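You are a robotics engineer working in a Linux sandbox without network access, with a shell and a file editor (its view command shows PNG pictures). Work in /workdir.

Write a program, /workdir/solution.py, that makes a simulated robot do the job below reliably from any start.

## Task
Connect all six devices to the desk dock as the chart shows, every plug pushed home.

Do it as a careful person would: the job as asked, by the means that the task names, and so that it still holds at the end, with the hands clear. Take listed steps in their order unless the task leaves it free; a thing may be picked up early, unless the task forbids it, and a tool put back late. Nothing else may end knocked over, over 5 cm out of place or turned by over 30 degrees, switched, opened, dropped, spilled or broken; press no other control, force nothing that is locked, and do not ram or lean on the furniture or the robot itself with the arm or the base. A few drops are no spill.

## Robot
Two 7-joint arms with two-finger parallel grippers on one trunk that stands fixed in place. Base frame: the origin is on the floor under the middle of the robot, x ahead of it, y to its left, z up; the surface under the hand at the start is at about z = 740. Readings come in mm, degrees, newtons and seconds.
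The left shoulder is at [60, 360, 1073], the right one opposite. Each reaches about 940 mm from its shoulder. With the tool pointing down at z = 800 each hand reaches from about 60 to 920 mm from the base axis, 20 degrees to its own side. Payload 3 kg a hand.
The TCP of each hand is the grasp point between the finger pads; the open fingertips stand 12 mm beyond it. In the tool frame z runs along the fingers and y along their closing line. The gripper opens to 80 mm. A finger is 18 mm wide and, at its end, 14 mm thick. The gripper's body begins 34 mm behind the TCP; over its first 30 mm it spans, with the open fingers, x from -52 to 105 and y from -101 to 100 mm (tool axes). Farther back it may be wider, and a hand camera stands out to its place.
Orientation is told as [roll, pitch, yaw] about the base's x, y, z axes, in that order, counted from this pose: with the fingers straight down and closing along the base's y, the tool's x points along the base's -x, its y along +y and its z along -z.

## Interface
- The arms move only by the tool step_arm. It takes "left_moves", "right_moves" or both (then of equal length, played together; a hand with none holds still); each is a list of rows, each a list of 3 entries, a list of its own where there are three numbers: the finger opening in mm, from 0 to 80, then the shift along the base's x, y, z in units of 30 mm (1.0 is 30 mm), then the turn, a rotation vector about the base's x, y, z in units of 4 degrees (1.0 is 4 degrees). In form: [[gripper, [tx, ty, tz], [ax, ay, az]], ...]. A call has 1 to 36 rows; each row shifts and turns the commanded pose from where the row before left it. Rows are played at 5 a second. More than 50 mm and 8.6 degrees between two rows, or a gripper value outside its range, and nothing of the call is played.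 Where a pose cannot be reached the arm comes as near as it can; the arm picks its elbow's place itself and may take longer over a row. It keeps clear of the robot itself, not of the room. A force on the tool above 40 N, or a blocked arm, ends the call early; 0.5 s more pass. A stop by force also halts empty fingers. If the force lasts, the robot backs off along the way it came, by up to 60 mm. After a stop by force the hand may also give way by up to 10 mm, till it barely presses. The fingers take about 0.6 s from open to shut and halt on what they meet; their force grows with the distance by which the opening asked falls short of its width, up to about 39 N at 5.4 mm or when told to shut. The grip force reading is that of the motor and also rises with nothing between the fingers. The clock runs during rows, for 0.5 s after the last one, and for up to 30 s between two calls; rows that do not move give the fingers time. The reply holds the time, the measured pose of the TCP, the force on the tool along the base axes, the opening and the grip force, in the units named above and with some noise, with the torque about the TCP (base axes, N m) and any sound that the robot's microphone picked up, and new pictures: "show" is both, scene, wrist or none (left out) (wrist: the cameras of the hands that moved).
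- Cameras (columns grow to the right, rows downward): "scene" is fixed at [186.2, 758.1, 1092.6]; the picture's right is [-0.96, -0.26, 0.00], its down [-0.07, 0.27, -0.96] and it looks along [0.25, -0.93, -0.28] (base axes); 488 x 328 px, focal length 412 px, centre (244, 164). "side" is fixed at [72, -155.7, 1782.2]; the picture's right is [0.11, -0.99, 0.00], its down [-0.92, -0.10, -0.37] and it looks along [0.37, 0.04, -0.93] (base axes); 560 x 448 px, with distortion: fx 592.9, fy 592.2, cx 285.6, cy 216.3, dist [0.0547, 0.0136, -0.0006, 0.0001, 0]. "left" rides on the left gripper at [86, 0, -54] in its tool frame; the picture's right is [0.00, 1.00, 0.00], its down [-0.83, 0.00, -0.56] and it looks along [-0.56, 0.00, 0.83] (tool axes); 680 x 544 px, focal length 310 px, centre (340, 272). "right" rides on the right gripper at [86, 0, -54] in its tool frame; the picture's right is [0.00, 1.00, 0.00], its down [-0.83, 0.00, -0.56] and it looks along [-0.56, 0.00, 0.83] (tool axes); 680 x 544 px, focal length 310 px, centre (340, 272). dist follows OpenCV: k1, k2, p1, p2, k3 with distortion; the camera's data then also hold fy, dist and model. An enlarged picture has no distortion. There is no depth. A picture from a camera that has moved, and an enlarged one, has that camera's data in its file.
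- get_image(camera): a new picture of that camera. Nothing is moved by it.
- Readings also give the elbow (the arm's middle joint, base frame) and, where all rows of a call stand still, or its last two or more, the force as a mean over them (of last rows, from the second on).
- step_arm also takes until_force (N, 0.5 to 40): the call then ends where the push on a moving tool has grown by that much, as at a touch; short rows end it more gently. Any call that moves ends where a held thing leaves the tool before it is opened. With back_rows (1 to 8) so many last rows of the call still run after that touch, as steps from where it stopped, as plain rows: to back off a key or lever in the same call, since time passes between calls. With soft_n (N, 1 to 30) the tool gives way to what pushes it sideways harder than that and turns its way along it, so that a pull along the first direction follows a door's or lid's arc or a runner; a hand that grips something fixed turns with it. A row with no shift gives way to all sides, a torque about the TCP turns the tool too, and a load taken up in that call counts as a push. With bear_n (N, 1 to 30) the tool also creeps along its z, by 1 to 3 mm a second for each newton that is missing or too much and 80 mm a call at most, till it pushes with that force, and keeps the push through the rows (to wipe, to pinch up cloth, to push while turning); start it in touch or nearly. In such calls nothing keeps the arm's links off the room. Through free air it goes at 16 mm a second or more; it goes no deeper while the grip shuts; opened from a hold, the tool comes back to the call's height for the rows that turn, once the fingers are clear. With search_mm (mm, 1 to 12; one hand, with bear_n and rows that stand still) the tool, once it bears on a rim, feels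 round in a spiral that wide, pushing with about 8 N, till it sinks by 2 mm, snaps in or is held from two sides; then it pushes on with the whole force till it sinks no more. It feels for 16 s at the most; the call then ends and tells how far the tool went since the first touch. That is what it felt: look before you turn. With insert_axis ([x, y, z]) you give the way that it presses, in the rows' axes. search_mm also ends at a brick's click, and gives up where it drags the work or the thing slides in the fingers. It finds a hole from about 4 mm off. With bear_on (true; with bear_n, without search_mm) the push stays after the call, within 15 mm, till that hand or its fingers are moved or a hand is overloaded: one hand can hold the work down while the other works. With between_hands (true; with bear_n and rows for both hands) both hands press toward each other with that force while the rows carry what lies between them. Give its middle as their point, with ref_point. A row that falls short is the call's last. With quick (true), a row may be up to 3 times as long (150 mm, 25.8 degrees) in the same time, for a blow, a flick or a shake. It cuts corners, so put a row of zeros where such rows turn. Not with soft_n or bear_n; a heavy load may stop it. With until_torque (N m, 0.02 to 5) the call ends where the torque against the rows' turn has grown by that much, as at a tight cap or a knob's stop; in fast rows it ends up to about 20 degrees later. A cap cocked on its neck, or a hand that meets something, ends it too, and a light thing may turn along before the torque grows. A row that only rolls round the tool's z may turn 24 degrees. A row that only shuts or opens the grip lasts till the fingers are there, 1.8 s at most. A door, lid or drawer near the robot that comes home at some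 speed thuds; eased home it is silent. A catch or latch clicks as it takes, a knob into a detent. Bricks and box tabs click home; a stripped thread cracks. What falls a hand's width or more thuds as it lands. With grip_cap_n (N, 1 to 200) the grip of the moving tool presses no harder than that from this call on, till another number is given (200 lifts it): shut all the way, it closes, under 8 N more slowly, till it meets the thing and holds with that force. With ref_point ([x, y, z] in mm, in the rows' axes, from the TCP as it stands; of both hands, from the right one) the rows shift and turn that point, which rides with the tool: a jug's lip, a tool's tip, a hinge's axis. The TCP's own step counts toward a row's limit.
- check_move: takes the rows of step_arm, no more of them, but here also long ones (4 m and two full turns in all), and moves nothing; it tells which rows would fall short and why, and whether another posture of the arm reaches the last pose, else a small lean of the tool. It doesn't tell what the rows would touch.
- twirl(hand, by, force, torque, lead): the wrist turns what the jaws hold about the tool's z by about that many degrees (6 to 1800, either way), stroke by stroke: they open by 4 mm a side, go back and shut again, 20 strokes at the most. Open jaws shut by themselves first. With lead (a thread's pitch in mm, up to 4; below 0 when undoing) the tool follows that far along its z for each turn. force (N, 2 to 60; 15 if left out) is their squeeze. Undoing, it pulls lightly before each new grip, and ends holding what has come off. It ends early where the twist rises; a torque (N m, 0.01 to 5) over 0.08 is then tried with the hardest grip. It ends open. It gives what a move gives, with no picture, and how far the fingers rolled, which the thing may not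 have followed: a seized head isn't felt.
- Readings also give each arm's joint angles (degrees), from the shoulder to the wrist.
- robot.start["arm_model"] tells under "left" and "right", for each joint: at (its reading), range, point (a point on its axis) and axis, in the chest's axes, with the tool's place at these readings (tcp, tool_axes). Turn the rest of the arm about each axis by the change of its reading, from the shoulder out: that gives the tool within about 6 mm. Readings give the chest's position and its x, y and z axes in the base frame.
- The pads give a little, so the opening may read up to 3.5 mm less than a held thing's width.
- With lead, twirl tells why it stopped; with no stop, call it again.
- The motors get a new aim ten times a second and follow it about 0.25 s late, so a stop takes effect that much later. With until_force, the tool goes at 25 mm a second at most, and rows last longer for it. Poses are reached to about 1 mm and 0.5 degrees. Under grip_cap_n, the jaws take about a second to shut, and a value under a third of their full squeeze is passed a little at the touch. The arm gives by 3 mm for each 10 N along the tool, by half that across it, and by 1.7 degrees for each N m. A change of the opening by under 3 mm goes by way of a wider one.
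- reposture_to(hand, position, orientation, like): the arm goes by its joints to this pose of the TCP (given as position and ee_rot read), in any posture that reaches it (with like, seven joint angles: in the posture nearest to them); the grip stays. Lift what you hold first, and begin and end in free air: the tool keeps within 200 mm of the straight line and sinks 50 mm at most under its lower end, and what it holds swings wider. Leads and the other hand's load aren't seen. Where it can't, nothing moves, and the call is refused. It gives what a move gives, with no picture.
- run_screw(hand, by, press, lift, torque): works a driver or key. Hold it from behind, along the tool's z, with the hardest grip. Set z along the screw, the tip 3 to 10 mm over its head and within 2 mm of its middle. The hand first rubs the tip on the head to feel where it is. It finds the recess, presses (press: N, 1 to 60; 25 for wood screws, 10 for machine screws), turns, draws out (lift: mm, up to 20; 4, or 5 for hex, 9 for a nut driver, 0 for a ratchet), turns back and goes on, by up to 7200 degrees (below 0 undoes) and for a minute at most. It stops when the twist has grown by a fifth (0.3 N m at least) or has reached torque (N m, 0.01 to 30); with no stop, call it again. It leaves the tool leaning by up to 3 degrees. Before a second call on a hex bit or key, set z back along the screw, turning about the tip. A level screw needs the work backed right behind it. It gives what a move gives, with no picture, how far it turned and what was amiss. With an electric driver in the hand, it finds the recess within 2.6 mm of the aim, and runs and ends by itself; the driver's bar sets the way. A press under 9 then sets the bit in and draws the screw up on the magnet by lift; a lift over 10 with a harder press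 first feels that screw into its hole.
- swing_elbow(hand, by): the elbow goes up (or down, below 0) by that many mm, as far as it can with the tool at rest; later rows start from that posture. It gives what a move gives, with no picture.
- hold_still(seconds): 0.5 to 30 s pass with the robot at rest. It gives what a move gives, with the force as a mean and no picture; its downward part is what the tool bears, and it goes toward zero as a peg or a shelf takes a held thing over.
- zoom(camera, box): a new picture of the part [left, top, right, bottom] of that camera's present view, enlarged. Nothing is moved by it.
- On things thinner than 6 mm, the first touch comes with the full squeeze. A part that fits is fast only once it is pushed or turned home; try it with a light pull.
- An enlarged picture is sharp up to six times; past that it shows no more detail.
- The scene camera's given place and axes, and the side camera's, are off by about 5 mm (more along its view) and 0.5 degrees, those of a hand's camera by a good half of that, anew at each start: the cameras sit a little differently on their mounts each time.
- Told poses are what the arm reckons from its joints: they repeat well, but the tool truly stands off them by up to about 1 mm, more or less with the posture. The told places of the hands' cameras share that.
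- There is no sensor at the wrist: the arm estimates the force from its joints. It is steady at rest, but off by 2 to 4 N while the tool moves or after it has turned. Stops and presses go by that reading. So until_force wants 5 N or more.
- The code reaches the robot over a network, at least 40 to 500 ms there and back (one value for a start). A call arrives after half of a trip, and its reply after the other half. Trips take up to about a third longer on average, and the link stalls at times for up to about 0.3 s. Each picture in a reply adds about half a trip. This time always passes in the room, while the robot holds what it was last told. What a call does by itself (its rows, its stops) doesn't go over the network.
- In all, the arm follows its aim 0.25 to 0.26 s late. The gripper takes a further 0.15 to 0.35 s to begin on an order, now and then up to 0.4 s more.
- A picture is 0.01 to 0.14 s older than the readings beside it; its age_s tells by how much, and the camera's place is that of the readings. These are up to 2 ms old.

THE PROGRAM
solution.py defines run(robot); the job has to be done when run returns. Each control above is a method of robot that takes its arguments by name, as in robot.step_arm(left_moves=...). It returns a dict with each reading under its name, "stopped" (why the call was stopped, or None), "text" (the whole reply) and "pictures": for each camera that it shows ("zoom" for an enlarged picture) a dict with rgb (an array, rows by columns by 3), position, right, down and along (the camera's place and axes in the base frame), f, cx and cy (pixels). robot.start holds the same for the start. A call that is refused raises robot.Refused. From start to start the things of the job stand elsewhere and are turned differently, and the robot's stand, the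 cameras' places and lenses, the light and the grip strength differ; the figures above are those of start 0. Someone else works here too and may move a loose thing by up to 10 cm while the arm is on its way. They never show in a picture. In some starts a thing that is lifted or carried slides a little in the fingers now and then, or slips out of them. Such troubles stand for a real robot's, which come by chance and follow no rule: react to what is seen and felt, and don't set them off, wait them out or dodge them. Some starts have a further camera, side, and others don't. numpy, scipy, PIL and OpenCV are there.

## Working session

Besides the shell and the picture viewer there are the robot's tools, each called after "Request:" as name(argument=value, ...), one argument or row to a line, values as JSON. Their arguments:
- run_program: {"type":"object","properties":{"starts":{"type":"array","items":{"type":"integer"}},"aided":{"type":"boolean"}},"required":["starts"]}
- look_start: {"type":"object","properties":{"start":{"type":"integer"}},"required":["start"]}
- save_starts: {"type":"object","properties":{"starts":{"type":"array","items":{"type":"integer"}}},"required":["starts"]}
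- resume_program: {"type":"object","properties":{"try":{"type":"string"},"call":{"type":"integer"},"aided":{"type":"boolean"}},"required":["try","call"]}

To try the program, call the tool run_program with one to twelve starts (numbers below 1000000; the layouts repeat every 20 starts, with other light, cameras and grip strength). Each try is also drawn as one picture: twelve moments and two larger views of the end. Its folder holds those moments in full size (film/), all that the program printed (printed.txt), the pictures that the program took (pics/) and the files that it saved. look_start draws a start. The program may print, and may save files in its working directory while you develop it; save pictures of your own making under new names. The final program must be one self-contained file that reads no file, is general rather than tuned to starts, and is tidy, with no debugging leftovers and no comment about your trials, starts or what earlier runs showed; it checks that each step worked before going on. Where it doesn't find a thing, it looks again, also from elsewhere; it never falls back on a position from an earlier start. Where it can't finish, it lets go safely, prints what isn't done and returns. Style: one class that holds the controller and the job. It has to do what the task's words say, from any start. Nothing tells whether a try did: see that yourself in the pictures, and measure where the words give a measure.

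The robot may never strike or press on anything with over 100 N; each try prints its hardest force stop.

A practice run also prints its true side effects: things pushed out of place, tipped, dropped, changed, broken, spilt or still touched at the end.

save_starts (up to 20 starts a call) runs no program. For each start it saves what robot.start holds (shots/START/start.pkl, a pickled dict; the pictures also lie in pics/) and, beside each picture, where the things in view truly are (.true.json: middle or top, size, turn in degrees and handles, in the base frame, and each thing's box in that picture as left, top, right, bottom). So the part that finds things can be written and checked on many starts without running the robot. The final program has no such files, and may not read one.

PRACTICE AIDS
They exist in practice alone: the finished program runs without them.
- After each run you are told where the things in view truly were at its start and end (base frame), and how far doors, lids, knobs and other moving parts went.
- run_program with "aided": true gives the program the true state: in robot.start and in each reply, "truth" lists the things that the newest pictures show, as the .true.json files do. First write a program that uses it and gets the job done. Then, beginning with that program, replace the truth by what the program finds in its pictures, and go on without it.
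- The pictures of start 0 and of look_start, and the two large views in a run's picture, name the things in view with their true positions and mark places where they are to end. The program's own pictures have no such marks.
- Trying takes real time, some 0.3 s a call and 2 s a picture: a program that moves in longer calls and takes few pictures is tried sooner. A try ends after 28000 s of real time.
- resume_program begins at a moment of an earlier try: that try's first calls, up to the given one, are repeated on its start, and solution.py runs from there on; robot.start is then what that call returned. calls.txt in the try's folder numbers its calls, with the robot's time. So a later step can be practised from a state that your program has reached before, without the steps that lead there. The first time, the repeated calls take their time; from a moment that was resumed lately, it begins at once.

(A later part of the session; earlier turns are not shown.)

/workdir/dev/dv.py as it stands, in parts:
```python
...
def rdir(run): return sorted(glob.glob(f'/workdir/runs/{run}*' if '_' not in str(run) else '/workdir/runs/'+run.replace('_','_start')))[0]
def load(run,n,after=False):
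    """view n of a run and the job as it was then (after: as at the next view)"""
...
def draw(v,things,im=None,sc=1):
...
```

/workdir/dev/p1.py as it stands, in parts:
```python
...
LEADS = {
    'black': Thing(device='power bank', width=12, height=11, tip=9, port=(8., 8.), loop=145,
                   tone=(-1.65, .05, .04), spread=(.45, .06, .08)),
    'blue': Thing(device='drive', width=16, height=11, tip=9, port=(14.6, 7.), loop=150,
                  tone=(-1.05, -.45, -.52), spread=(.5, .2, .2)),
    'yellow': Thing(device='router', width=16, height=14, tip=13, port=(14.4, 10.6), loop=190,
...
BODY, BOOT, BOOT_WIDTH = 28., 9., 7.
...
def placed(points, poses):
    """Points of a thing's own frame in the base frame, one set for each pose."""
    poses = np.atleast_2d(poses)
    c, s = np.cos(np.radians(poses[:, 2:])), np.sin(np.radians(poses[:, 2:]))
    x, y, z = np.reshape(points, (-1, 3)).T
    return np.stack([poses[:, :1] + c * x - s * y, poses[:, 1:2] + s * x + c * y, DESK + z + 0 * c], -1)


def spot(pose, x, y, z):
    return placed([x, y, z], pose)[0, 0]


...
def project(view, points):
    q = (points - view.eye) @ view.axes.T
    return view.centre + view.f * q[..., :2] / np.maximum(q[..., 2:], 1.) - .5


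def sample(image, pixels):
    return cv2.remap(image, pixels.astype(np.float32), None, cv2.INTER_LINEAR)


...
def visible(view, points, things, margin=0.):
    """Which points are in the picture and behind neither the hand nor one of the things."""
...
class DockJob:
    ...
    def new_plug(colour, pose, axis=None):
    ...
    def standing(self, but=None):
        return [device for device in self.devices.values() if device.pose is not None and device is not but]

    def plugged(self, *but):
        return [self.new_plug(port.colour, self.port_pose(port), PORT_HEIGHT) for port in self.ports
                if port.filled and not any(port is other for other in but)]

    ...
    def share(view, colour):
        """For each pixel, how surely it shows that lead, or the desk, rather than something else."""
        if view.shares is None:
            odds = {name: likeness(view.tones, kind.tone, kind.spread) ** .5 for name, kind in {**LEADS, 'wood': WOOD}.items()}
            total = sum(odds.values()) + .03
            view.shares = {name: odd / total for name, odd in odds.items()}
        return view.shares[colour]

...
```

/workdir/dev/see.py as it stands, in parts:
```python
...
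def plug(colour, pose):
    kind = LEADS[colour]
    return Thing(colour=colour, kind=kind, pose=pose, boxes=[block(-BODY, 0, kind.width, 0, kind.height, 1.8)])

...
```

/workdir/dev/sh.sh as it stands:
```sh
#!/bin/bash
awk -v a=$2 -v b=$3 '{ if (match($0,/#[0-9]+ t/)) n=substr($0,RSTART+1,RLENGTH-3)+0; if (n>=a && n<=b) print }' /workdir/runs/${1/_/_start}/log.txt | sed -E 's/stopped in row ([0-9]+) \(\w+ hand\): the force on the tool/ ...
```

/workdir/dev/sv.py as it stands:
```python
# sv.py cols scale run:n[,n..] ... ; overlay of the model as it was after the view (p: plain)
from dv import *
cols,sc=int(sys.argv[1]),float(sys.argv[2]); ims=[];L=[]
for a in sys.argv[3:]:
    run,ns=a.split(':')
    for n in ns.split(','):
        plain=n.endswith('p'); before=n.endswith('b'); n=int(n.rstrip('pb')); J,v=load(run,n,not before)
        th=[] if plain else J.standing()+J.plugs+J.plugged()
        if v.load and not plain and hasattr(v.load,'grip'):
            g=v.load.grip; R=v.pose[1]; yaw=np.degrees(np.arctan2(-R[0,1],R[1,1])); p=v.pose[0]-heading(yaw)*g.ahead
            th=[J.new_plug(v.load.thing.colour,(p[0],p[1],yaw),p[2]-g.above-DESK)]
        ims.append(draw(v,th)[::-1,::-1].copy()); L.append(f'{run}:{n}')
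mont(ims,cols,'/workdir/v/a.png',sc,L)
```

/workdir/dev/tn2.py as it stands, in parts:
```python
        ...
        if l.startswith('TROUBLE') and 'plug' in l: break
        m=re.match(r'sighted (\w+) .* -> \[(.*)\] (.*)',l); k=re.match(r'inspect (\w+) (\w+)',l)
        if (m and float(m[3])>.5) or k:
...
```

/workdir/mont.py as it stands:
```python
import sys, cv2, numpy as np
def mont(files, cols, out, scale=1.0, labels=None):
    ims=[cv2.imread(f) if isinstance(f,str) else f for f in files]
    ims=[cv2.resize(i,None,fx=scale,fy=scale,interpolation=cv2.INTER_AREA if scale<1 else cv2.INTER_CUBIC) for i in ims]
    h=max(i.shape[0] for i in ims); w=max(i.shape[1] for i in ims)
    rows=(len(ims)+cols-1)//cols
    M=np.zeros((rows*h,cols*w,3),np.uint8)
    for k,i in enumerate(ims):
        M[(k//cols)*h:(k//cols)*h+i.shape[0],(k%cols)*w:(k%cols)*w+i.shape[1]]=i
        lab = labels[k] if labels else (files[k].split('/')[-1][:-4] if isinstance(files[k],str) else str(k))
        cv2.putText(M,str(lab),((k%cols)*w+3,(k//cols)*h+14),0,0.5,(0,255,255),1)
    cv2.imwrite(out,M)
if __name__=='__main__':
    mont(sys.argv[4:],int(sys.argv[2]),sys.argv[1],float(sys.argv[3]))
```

```bash
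cd /workdir/runs; python3 - <<'E'
import glob,re
tot=0
for f in sorted(glob.glob('019*/log.txt')+glob.glob('020*/log.txt')+glob.glob('022*/log.txt')):
    L=[l.rstrip() for l in open(f) if not l.startswith('    #') and not l.startswith('travel')]
    v=0
    for i,l in enumerate(L):
        if l.startswith('VIEW'): v=l.split()[1]
        if l.startswith('pick'):
            tot+=1
            nxt=[]
            for m in L[i+1:]:
                if m.startswith(('NEXT','pick','sighted')): break
                w=m.split()
                if w[0]=='gripped': nxt.append(f'g{w[1]}/h{w[5]}')
                if w[0]=='draped': nxt.append('dr'+w[1])
                if w[0]=='port': nxt.append('port'+w[-1])
                if w[0]=='INSERT': nxt.append('I'+w[4][0])
                if w[0]=='TROUBLE': nxt.append('!!'+m[8:40])
                if w[0]=='lay': nxt.append('LAY')
            s=' '.join(nxt)
            if 'True' in l or '!!' in s or re.search(r'dr\d\d',s): print(f[:3]+'_'+f[9:11],'v'+v,l.split()[1],'X' if 'True' in l else '-',re.search(r'lean=(\d+), ahead=(-\d+)',l).groups(),s)
print(tot)
E
```

```text
019_52 v27 green X ('36', '-26') g-0.5/h-0.1 dr12 port1.0 IT
019_52 v31 white X ('14', '-20') g-1.0/h0.1 dr4 port0.99 IT
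019_53 v25 green X ('36', '-26') g-0.5/h2.5 dr7 port1.0 IT
019_53 v42 yellow X ('14', '-20') g-0.6/h2.1 dr0 port0.99 IT
019_53 v61 blue - ('36', '-24') g-0.6/h-0.1 dr12 port1.0 IT
019_54 v24 green X ('36', '-26') g-0.5/h-0.2 dr11 port1.0 IT
019_55 v33 white X ('14', '-20') g-0.8/h1.7 dr0 port0.99 IT
019_56 v26 green X ('36', '-26') g-0.2/h0.1 dr11 port1.0 IT
019_57 v22 green - ('14', '-16') g-0.3/h0.2 dr0 LAY !!the right hand falls short LAY
019_57 v41 green X ('36', '-26') g-0.2/h1.2 dr0 port1.0 IT
019_58 v23 green X ('36', '-26') g-0.2/h-0.3 dr30 port1.0 IT
019_59 v29 red X ('32', '-24') g-0.2/h-0.2 dr0 port1.0 IT
019_60 v38 blue X ('14', '-20') g-0.9/h-0.2 dr2 port0.99 IT
019_60 v40 blue X ('36', '-24') g-0.9/h0.0 dr2 port1.0 IT
019_63 v37 black - ('14', '-42') g-7.0/h-0.2 g-7.0/h2.9 !!the fingers did not close on the
019_65 v27 green X ('36', '-26') g-0.4/h-0.2 dr8 port1.0 IT
019_65 v31 red - ('14', '-20') g-0.4/h0.5 dr29 port1.0 IF IT
019_65 v39 blue X ('14', '-20') g-0.9/h2.1 dr49 port0.99 IT
019_65 v43 yellow X ('14', '-20') g-0.8/h1.6 dr19 port0.99 IT
019_65 v45 yellow X ('36', '-24') g-0.7/h0.4 dr3 port1.0 IT
019_70 v23 green X ('36', '-26') g-0.1/h-0.4 dr24 port1.0 IT
019_70 v25 red X ('14', '-20') g-0.4/h3.5 dr2 port1.0 IT
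020_61 v24 green X ('36', '-26') g-0.5/h0.3 dr21 port1.0 IT
020_61 v33 black - ('14', '-24') g-0.5/h-0.2 dr26 port0.99 IT
020_61 v35 blue - ('14', '-20') g-0.8/h-0.7 dr0 port0.52 !!the blue port of the dock is not LAY
020_61 v44 blue X ('14', '-20') !!the fingers did not close on the
020_61 v45 blue X ('14', '-20') !!the fingers did not close on the
020_61 v48 blue X ('14', '-20') !!the fingers did not close on the
020_61 v49 blue X ('14', '-20') !!the fingers did not close on the
020_61 v62 black X ('14', '-42') g-4.5/h1.4 g-4.7/h2.1 !!the fingers did not close on the
020_61 v63 black - ('14', '-24') g-0.5/h3.3 dr36 port0.99 IT
020_62 v28 white X ('14', '-20') g-0.9/h1.6 dr44 port1.0 IT
020_64 v22 green X ('36', '-26') g-0.5/h-0.2 dr23 port1.0 IT
020_64 v28 white - ('14', '-20') g-0.9/h0.6 dr10 port0.99 IT
020_66 v9 yellow - ('14', '-16') g-0.9/h0.2 dr0 LAY !!the speaker does not come to sta
020_66 v32 green - ('14', '-16') !!the right hand falls short
020_67 v22 green X ('36', '-26') g-0.4/h0.8 dr21 port1.0 IT
020_68 v22 green X ('36', '-26') g-0.4/h0.1 dr25 port1.0 IT
020_68 v38 yellow X ('14', '-20') g-0.6/h-0.2 dr8 port0.99 IT
020_68 v40 yellow X ('36', '-24') g-0.6/h0.1 dr8 port1.0 IT
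020_69 v25 green X ('36', '-26') g-0.1/h0.1 dr7 port1.0 IT
020_69 v29 red - ('32', '-24') g-0.1/h0.3 dr0 !!the right hand was stopped: stop
020_69 v36 black - ('14', '-20') g1.9/h-0.1 g-0.4/h4.1 dr41 port0.81 !!the black port of the dock is no LAY
020_69 v38 blue X ('36', '-24') g-0.7/h-0.1 dr2 port1.0 IT
020_73 v26 green X ('36', '-26') g-0.4/h1.4 dr7 port1.0 IT
020_73 v45 yellow X ('14', '-20') g-0.7/h1.7 dr0 port1.0 IT
020_76 v29 green X ('36', '-26') g-0.5/h0.1 dr10 port1.0 IT
020_76 v39 blue - ('14', '-20') g-0.9/h-0.3 dr0 !!the blue plug slipped out of the
020_76 v40 black X ('14', '-20') g-0.5/h2.0 dr24 port1.0 IT
020_76 v46 blue X ('14', '-20') g-1.1/h-0.4 dr39 port1.0 IF IF IF IF
020_76 v49 blue X ('36', '-24') g-1.1/h0.5 dr0 port1.0 IT
020_77 v22 green - ('14', '-16') g-0.4/h0.3 dr0 LAY !!the right hand falls short LAY
020_77 v36 red X ('14', '-20') g-0.4/h-0.1 dr0 port1.0 IT
020_77 v40 white X ('14', '-20') g-1.0/h2.0 dr0 port0.98 IT
020_80 v38 blue X ('14', '-20') g-0.8/h-0.4 dr3 port1.0 IT
020_80 v40 blue X ('36', '-24') g-0.9/h0.0 dr2 port1.0 IT
022_72 v36 green X ('36', '-26') g-0.3/h0.6 dr17 port1.0 IT
022_74 v24 green X ('36', '-26') g-0.5/h0.1 dr9 port1.0 IT
022_81 v21 red - ('14', '-16') g-0.2/h0.3 dr0 !!the red plug slipped out of the 
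022_81 v25 red X ('14', '-28') g-0.2/h-0.4 dr28 LAY
022_85 v27 green X ('36', '-26') g-0.5/h1.1 dr4 port1.0 IT
022_85 v31 blue X ('14', '-20') g-0.9/h1.9 dr47 port1.0 IT
022_85 v37 yellow X ('36', '-24') g-0.9/h0.4 dr2 port1.0 IT
022_85 v41 red X ('14', '-20') g-0.5/h1.7 dr0 port0.99 IT
022_86 v33 green - ('14', '-16') !!the right hand falls short
022_86 v46 green X ('36', '-26') g-0.5/h0.0 dr5 port1.0 IT
022_86 v52 red X ('32', '-24') g-0.5/h-0.3 dr0 port1.0 IT
022_88 v23 green X ('36', '-26') g-0.2/h-0.4 dr27 port1.0 IT
022_89 v25 green X ('36', '-26') g-0.3/h0.0 dr8 port1.0 IT
022_91 v27 blue - ('14', '-42') g-7.0/h1.0 g-7.0/h1.7 !!the fingers did not close on the
022_91 v28 red X ('14', '-20') g-0.3/h2.2 dr34 port1.0 IT
022_91 v37 blue X ('14', '-20') g-0.8/h0.1 dr27 port0.83 IT
022_91 v41 yellow X ('14', '-20') g-0.7/h2.0 dr0 port0.58 !!the left hand was stopped: stopp LAY
022_91 v43 yellow - ('14', '-20') !!the fingers did not close on the
022_91 v44 yellow - ('14', '-20') g-0.4/h0.4 dr30 port0.43 !!the yellow port of the dock is n LAY
022_91 v65 blue - ('14', '-20') g-16.0/h1.6 g-16.0/h1.6 !!the fingers did not close on the
022_91 v77 black X ('14', '-20') g0.0/h1.9 dr24 port0.99 IT
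022_93 v24 green X ('14', '-16') g-0.2/h0.1 dr0 LAY
022_93 v25 green X ('36', '-26') g-0.2/h0.2 dr7 port1.0 IT
022_93 v29 red X ('32', '-24') g-0.2/h1.1 dr0 port1.0 IT
022_93 v31 white X ('6', '-16') g-0.7/h0.2 dr1 port0.97 IT
022_93 v42 yellow X ('14', '-20') g-0.6/h2.0 dr0 port1.0 IT
022_96 v29 green X ('36', '-26') g-0.2/h-0.5 dr11 port1.0 IT
022_97 v22 green - ('14', '-16') g-0.4/h-0.1 dr0 LAY !!the right hand falls short LAY
022_97 v36 red X ('14', '-20') g-0.4/h0.3 dr0 port1.0 IT
022_97 v38 red X ('32', '-24') g-0.4/h-0.0 dr0 port1.0 IT
022_97 v40 white X ('14', '-20') g-0.9/h1.9 dr0 port0.98 IT
445
```

```bash
cd /workdir/dev; python sv.py 4 0.68 022_93:42p 022_85:31p,41p 022_97:36p,40p 020_76:40p,46p 020_69:36p 020_61:33p,35p,44p 022_81:21p
```

```text
(no output)
```

View /workdir/v/a.png

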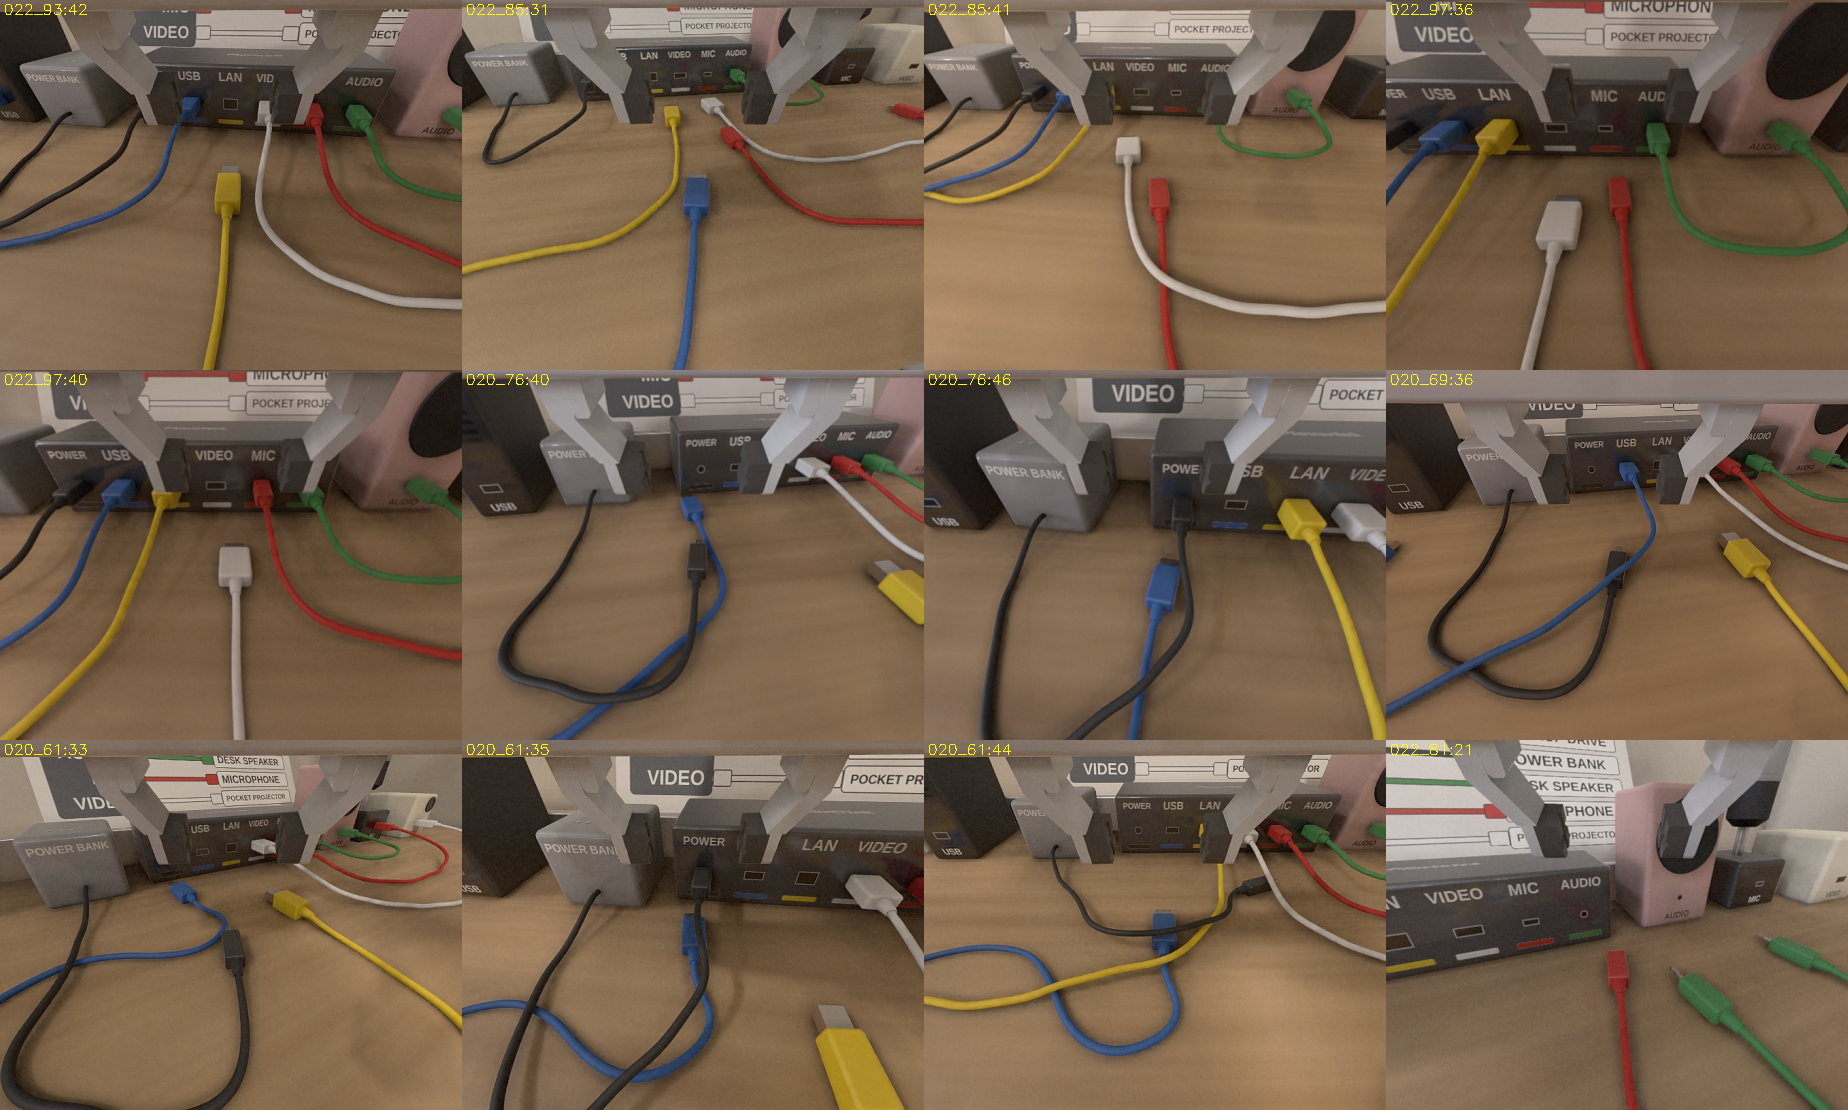

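```bash
cd /workdir/dev; cat > cv1.py <<'E'
from dv import *
import re
from multiprocessing import Pool
jobs=[]
for f in sorted(glob.glob('../runs/019*/log.txt')+glob.glob('../runs/020*/log.txt')+glob.glob('../runs/022*/log.txt')):
    v=0; run=f.split('/')[2].replace('start','')
    for l in open(f):
        if l.startswith('VIEW'): v=int(l.split()[1])
        if l.startswith('sighted'):
            m=re.search(r'-> \[(.*)\]',l); jobs.append((run,v,l.split()[1],[float(x) for x in m[1].split()]))
def f(j):
    run,n,c,p=j; J,v=load(run,n); plug=J.new_plug(c,p); L=plug.lead
    top=placed([(x,y*(L.width/2-2),L.height) for x in np.linspace(-BODY+2,-2,13) for y in np.linspace(-1,1,7)],plug.pose)
    px=project(v,top); seen=visible(v,top,J.standing()+J.plugged())
    own=sample(J.share(v,c),px); oth=sum(sample(J.share(v,k),px) for k in LEADS if k!=c)
    return run,n,c,round(float(((own<.3)&seen).mean()),2),round(float(((oth>.5)&seen).mean()),2),round(float(seen.mean()),2)
R=Pool(4).map(f,jobs); print(len(R))
for r in R:
    if r[3]>.04 or r[4]>.02: print(*r,end=' | ')
E
nproc; time python cv1.py; bash sh.sh 022_81 1 999 140 | grep -B3 -A22 "INSERT black" | head -40
```

```text
2
491
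019_53 35 black 0.05 0.0 1.0 | 019_54 30 white 0.08 0.05 1.0 | 019_55 31 white 0.08 0.05 1.0 | 019_55 32 white 0.08 0.05 1.0 | 019_55 37 black 0.07 0.0 1.0 | 019_56 38 black 0.08 0.0 1.0 | 019_57 23 white 0.08 0.05 1.0 | 019_57 41 green 0.08 0.01 1.0 | 019_59 31 white 0.08 0.05 1.0 | 019_63 46 black 0.09 0.0 1.0 | 020_61 35 blue 0.26 0.29 1.0 | 020_61 40 yellow 0.18 0.09 1.0 | 020_61 44 blue 0.18 0.19 1.0 | 020_61 45 blue 0.19 0.18 1.0 | 020_61 48 blue 0.21 0.2 1.0 | 020_61 49 blue 0.21 0.21 1.0 | 020_61 62 black 0.05 0.0 1.0 | 020_64 32 black 0.1 0.0 1.0 | 020_66 48 white 0.08 0.04 1.0 | 020_69 30 white 0.01 0.05 1.0 | 020_69 36 black 0.29 0.29 1.0 | 020_69 48 black 0.23 0.0 1.0 | 020_71 30 white 0.04 0.05 1.0 | 020_77 40 white 0.08 0.05 1.0 | 022_72 51 white 0.08 0.05 1.0 | 022_81 39 black 0.54 0.0 1.0 | 022_86 54 white 0.08 0.05 1.0 | 022_88 35 black 0.11 0.0 1.0 | 022_89 35 black 0.05 0.0 1.0 | 022_91 24 black 0.09 0.0 1.0 | 022_91 33 white 0.0 0.05 1.0 | 022_91 41 yellow 0.41 0.4 1.0 | 022_91 43 yellow 0.32 0.3 1.0 | 022_91 44 yellow 0.33 0.32 1.0 | 022_93 31 white 0.08 0.07 1.0 | 022_93 36 black 0.07 0.0 1.0 | port black dock -0.4 0.6 1.0
#223 t366.2 l n6 p[522.6, 35.0, 778.3] r[0.2, -14.0, -0.1] F[-1.4, -1.6, -2.5] w11.8  
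#224 t368.6 l n9 p[541.3, 35.8, 778.5] r[0.2, -14.0, -0.1] F[0.6, 1.9, 0.9] w11.8  
INSERT black dock snap False short [-4.9 -0.2 -0.3] [0.6, 1.9, 0.9] False None
#225 t369.7 l n2 p[543.1, 35.3, 777.9] r[0.1, -13.9, -0.2] F[0.2, -0.8, -1.0] w11.8  
INSERT black dock snap False short [-6.7  0.3  0.3] [0.2, -0.8, -1.0] False None
#226 t370.7 l n2 p[544.8, 35.7, 777.8] r[0.1, -13.7, -0.2] F[-3.7, -0.8, -0.8] w11.8  
INSERT black dock snap False short [-8.4 -0.1  0.4] [-3.7, -0.8, -0.8] False None
#227 t371.7 l n2 p[545.2, 35.6, 777.8] r[0.1, -13.5, -0.1] F[-10.0, 0.3, 0.9] w11.8  
INSERT black dock snap False short [-8.8  0.   0.4] [-10.0, 0.3, 0.9] False None
#228 t372.8 l n2 p[545.3, 35.6, 777.9] r[0.1, -13.3, -0.1] F[-17.1, 2.4, 2.8] w11.8  
INSERT black dock snap False short [-8.9  0.   0.3] [-17.1, 2.4, 2.8] False None
#229 t373.8 l n2 p[545.3, 35.6, 777.9] r[0.2, -13.0, -0.1] F[-25.9, 2.9, 4.1] w11.8  
INSERT black dock snap False short [-8.9  0.   0.3] [-25.9, 2.9, 4.1] False None
#230 t374.8 l n2 p[545.2, 35.3, 778.2] r[0.2, -12.9, -0.1] F[-33.7, 5.8, 7.8] w11.8  
INSERT black dock snap False short [-8.8  0.3  0. ] [-33.7, 5.8, 7.8] False None
#231 t377.1 l n2 p[545.1, 35.4, 778.2] r[0.1, -12.9, -0.1] F[1.2, 1.9, 1.3] w16.8  
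#232 t378.5 l n4 p[545.3, 34.7, 811.4] r[-0.1, -13.4, -0.1] F[-10.4, 1.4, -0.4] w16.9  
travel left [[529.0, 36.0, 843.0]] lean 14 lack -1.5 ends [ 1.5 30. ]
#233 t379.6 l n2 p[532.8, 36.8, 844.7] r[0.0, -14.6, 0.2] F[1.9, 2.1, 1.3] w43.9  
#234 t380.6 l n2 p[529.6, 35.4, 843.5] r[-0.1, -14.1, 0.2] F[0.9, 1.8, 1.5] w43.9  
VIEW 41 #235 cpu 46
inspect black dock -4.7 0.3 0 0.54
travel left [[478.0, -59.0, 877.0]] lean 6 lack -18.0 ends [30. 30.]
#236 t382.4 l n4 p[477.1, -59.4, 877.3] r[0.2, -5.9, 0.0] F[1.8, 1.5, -0.3] w79.9  
VIEW 42 #237 cpu 46
confirm dock [556.7 -59.4   0. ] -> [557.1 -57.6  -0.3] 0.69
travel left [[529.0, 36.0, 843.0]] lean 14 lack -18.0 ends [30. 30.]
#238 t384.2 l n4 p[529.5, 36.0, 843.5] r[-0.1, -13.9, -0.1] F[1.9, -0.7, 0.8] w43.9  
VIEW 43 #239 cpu 46
inspect black dock -5.2 0.5 0 0.55
pick black namespace(lean=14, ahead=-20, above=np.float64(9.920845775708967), width=12, opening=21.0, crossed=np.False_) [0. 0. 0.]
travel left [[531.0, 36.0, 800.0]] lean 14 lack -0.6 ends [30.  11.4]
#240 t386.0 l n2 p[531.7, 35.7, 800.0] r[-0.1, -14.0, -0.1] F[0.8, -2.4, -1.2] w20.9  
#241 t387.1 l n2 p[531.5, 35.6, 791.5] r[0.0, -14.0, -0.1] F[1.2, -0.8, 0.8] w20.9  
#242 t388.9 l n6 p[531.3, 35.5, 777.7] r[0.0, -14.0, -0.1] F[0.5, 0.2, 0.6] w20.9  
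#243 t390.4 l n2 p[531.2, 35.4, 777.9] r[0.0, -13.9, 0.4] F[0.4, 0.4, 0.7] w11.6  
gripped -0.4 ahead -20.1 high -0.2 [0.4, 0.4, 0.7]
#244 t392.2 l n6 p[536.8, 35.5, 778.4] r[0.3, -13.7, -0.1] F[-15.8, 3.4, 3.4] w11.6  ['heard: snap']
INSERT black dock snap True short [-0.2  0.1 -0.7] [-15.8, 3.4, 3.4] False snap
real	0m31.008s
user	0m55.020s
sys	0m5.467s
```

```bash
cd /workdir/dev; cat > cv2_.py <<'E'
from dv import *
ims=[];Ls=[]
for run,n in (('022_81',39),('020_69',48),('022_88',35),('020_64',32)):
    J,v=load(run,n,True); J0,_=load(run,n)
    import re
    L=open(rdir(run)+'/log.txt').read().split(f'VIEW {n} ')[1]
    p=[float(x) for x in re.search(r'sighted black .*-> \[(.*)\]',L)[1].split()]
    plug=J.new_plug('black',p); c=project(v,spot(p,-14,0,6)).astype(int)
    im=draw(v,[plug],sc=4); sl=np.s_[max(c[1]-60,0)*4:(c[1]+60)*4,(c[0]-50)*4:(c[0]+50)*4]
    sh=cv2.resize(np.uint8(255*J.share(v,'black')),None,fx=4,fy=4)
    ims+=[im[sl][::-1,::-1].copy(),np.dstack([sh[sl][::-1,::-1]]*3).copy()]; Ls+=[run,'']
    t=sample(v.tones,project(v,placed([(x,0,11) for x in range(-36,12,6)],p)))[0]; print(run,p,t.round(2).tolist())
mont(ims,4,'/workdir/v/a.png',0.8,Ls)
E
python cv2_.py
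```

```text
022_81 [443.4, 25.6, -21.5] [[-1.5499999523162842, 0.07000000029802322, 0.07000000029802322], [-1.5099999904632568, 0.09000000357627869, 0.10999999940395355], [-1.4800000190734863, 0.05999999865889549, 0.10000000149011612], [-1.4800000190734863, 0.07000000029802322, 0.09000000357627869], [-0.8799999952316284, 0.14000000059604645, 0.10000000149011612], [-0.7699999809265137, 0.27000001072883606, 0.3799999952316284], [-0.800000011920929, 0.2800000011920929, 0.3799999952316284], [-0.8799999952316284, 0.2800000011920929, 0.36000001430511475]]
020_69 [512.8, 46.9, 4.5] [[-2.2100000381469727, 0.07999999821186066, -0.03999999910593033], [-1.8799999952316284, 0.09000000357627869, 0.07999999821186066], [-1.8600000143051147, 0.10000000149011612, 0.10000000149011612], [-1.7799999713897705, 0.09000000357627869, 0.07999999821186066], [-1.840000033378601, 0.09000000357627869, 0.10999999940395355], [-1.399999976158142, 0.029999999329447746, 0.09000000357627869], [-0.9300000071525574, 0.25, 0.4000000059604645], [-0.9900000095367432, 0.28999999165534973, 0.38999998569488525]]
022_88 [483.0, 104.5, 2.0] [[-2.240000009536743, 0.14000000059604645, 0.11999999731779099], [-1.7799999713897705, 0.09000000357627869, 0.05999999865889549], [-1.9199999570846558, 0.05999999865889549, 0.14000000059604645], [-1.9800000190734863, 0.10999999940395355, 0.14000000059604645], [-1.9600000381469727, 0.10999999940395355, 0.07000000029802322], [-2.009999990463257, 0.10000000149011612, 0.14000000059604645], [-1.0299999713897705, 0.20999999344348907, 0.27000001072883606], [-0.9200000166893005, 0.25999999046325684, 0.4000000059604645]]
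020_64 [442.2, 69.7, -15.5] [[-1.940000057220459, 0.10999999940395355, 0.019999999552965164], [-1.409999966621399, 0.05000000074505806, 0.009999999776482582], [-1.7899999618530273, 0.12999999523162842, 0.019999999552965164], [-1.850000023841858, 0.10000000149011612, 0.15000000596046448], [-1.909999966621399, 0.10999999940395355, 0.14000000059604645], [-1.9500000476837158, 0.11999999731779099, 0.15000000596046448], [-1.559999942779541, 0.14000000059604645, 0.18000000715255737], [-1.0700000524520874, 0.25, 0.5]]
```

View /workdir/v/a.png

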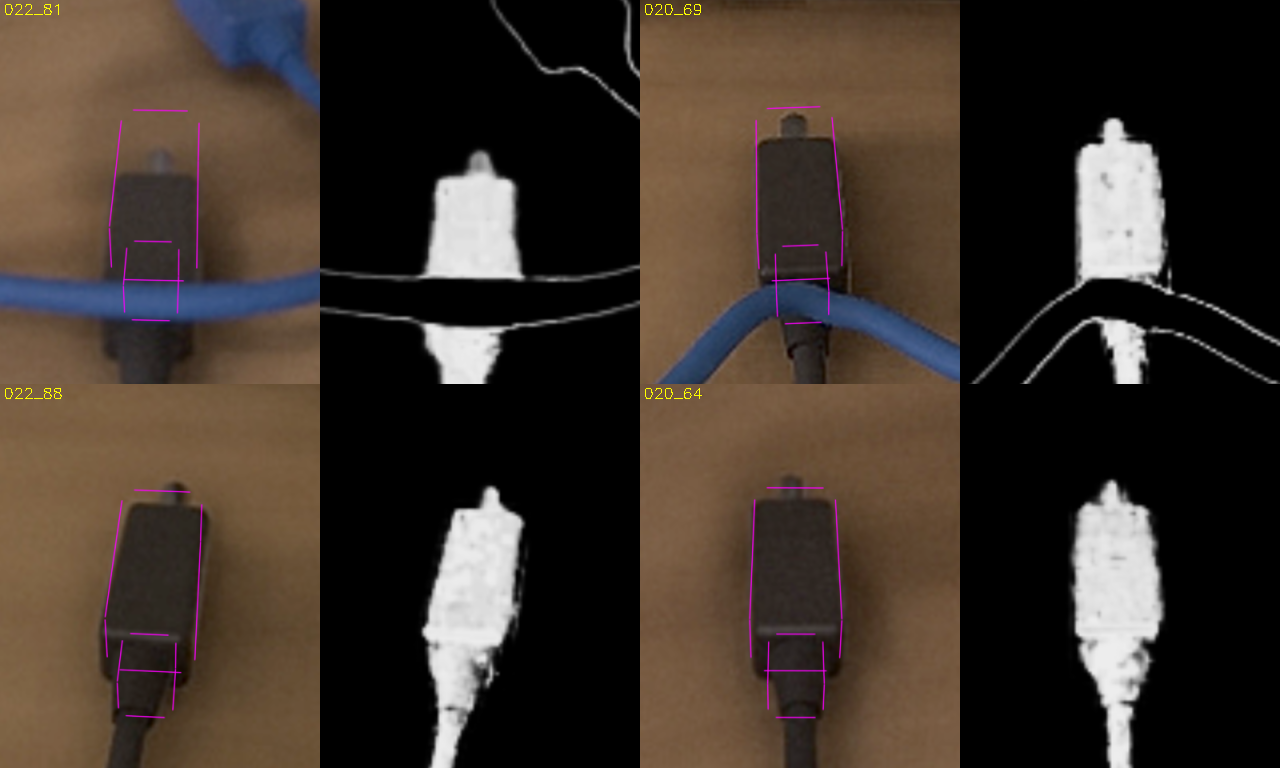

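```bash
cd /workdir/runs; grep -c "not clearly" 019*/printed.txt 020*/printed.txt 022*/printed.txt | grep -v ":0"; cat 019*/log.txt 020*/log.txt 022*/log.txt | grep ^inspect | awk '{n++; if ($NF<.40 || $(NF-2)>3 || $(NF-2)<-3 || $(NF-3)>5 || $(NF-3)<-2.2) print} END {print n}' | tr '\n' '|'; echo; cat 019*/log.txt 020*/log.txt 022*/log.txt | grep "^port " | awk '{n++; if ($NF<.9 || $(NF-2)>3 || $(NF-2)<-3) print} END {print n}' | tr '\n' '|'
```

```text
022_start91/printed.txt:1
inspect red dock -0.4 1.8 3 0.38|inspect red dock -2.3 1.8 2 0.4|inspect red dock -1.4 -0.6 -4 0.38|inspect red dock 0.0 3.3 0 0.43|inspect black dock 1.0 0.3 1 0.39|inspect black dock 1.1 0.3 2 0.37|inspect black dock -1.4 0.6 0 0.39|inspect red dock 0.5 -1.2 0 0.38|inspect red microphone 6.1 0.3 -3 0.38|inspect green speaker 1.4 3.3 2 0.77|inspect white dock 6.3 -0.3 -1 0.71|inspect yellow dock 5.8 -1.0 -1 0.7|inspect blue dock 6.6 -0.4 0 0.76|inspect black dock 8.4 -0.7 1 0.4|inspect black dock 1.1 -1.0 0 0.37|inspect black dock -1.4 -0.4 0 0.39|inspect red dock 0.7 2.2 0 0.39|inspect red microphone 0.7 -1.5 -1 0.39|inspect blue dock -3.1 -0.3 -4 0.79|inspect white dock -5.9 0.7 0 0.71|inspect white dock -6.3 0.7 0 0.7|inspect red microphone -2.3 -2.1 -6 0.41|inspect black dock -0.4 -0.8 1 0.36|inspect red microphone -2.5 -1.8 -6 0.43|inspect black dock 0.5 0.5 2 0.37|inspect red dock -2.6 2.1 4 0.36|inspect black dock 0.2 1.2 0 0.38|inspect black dock -4.7 0.3 0 0.54|inspect black dock -5.2 0.5 0 0.55|inspect red dock 0.5 1.7 0 0.39|inspect blue dock -3.2 0.9 -11 0.67|inspect blue dock -2.8 0.6 -11 0.68|inspect blue dock -14.4 1.4 -8 0.68|inspect blue dock -14.7 1.4 -8 0.68|inspect red dock -0.2 -2.1 -4 0.39|inspect red microphone -0.7 -2.1 -2 0.37|inspect red dock -0.9 -1.7 -2 0.38|420|
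port yellow router 0.0 2.2 0.88|port blue dock 2.6 -2.6 0.52|port black dock -5.5 5.1 0.81|port white dock 0.0 1.0 0.89|port blue dock 0.3 0.5 0.83|port yellow dock 6.6 -2.6 0.58|port yellow dock -6.6 -1.2 0.43|400|
```

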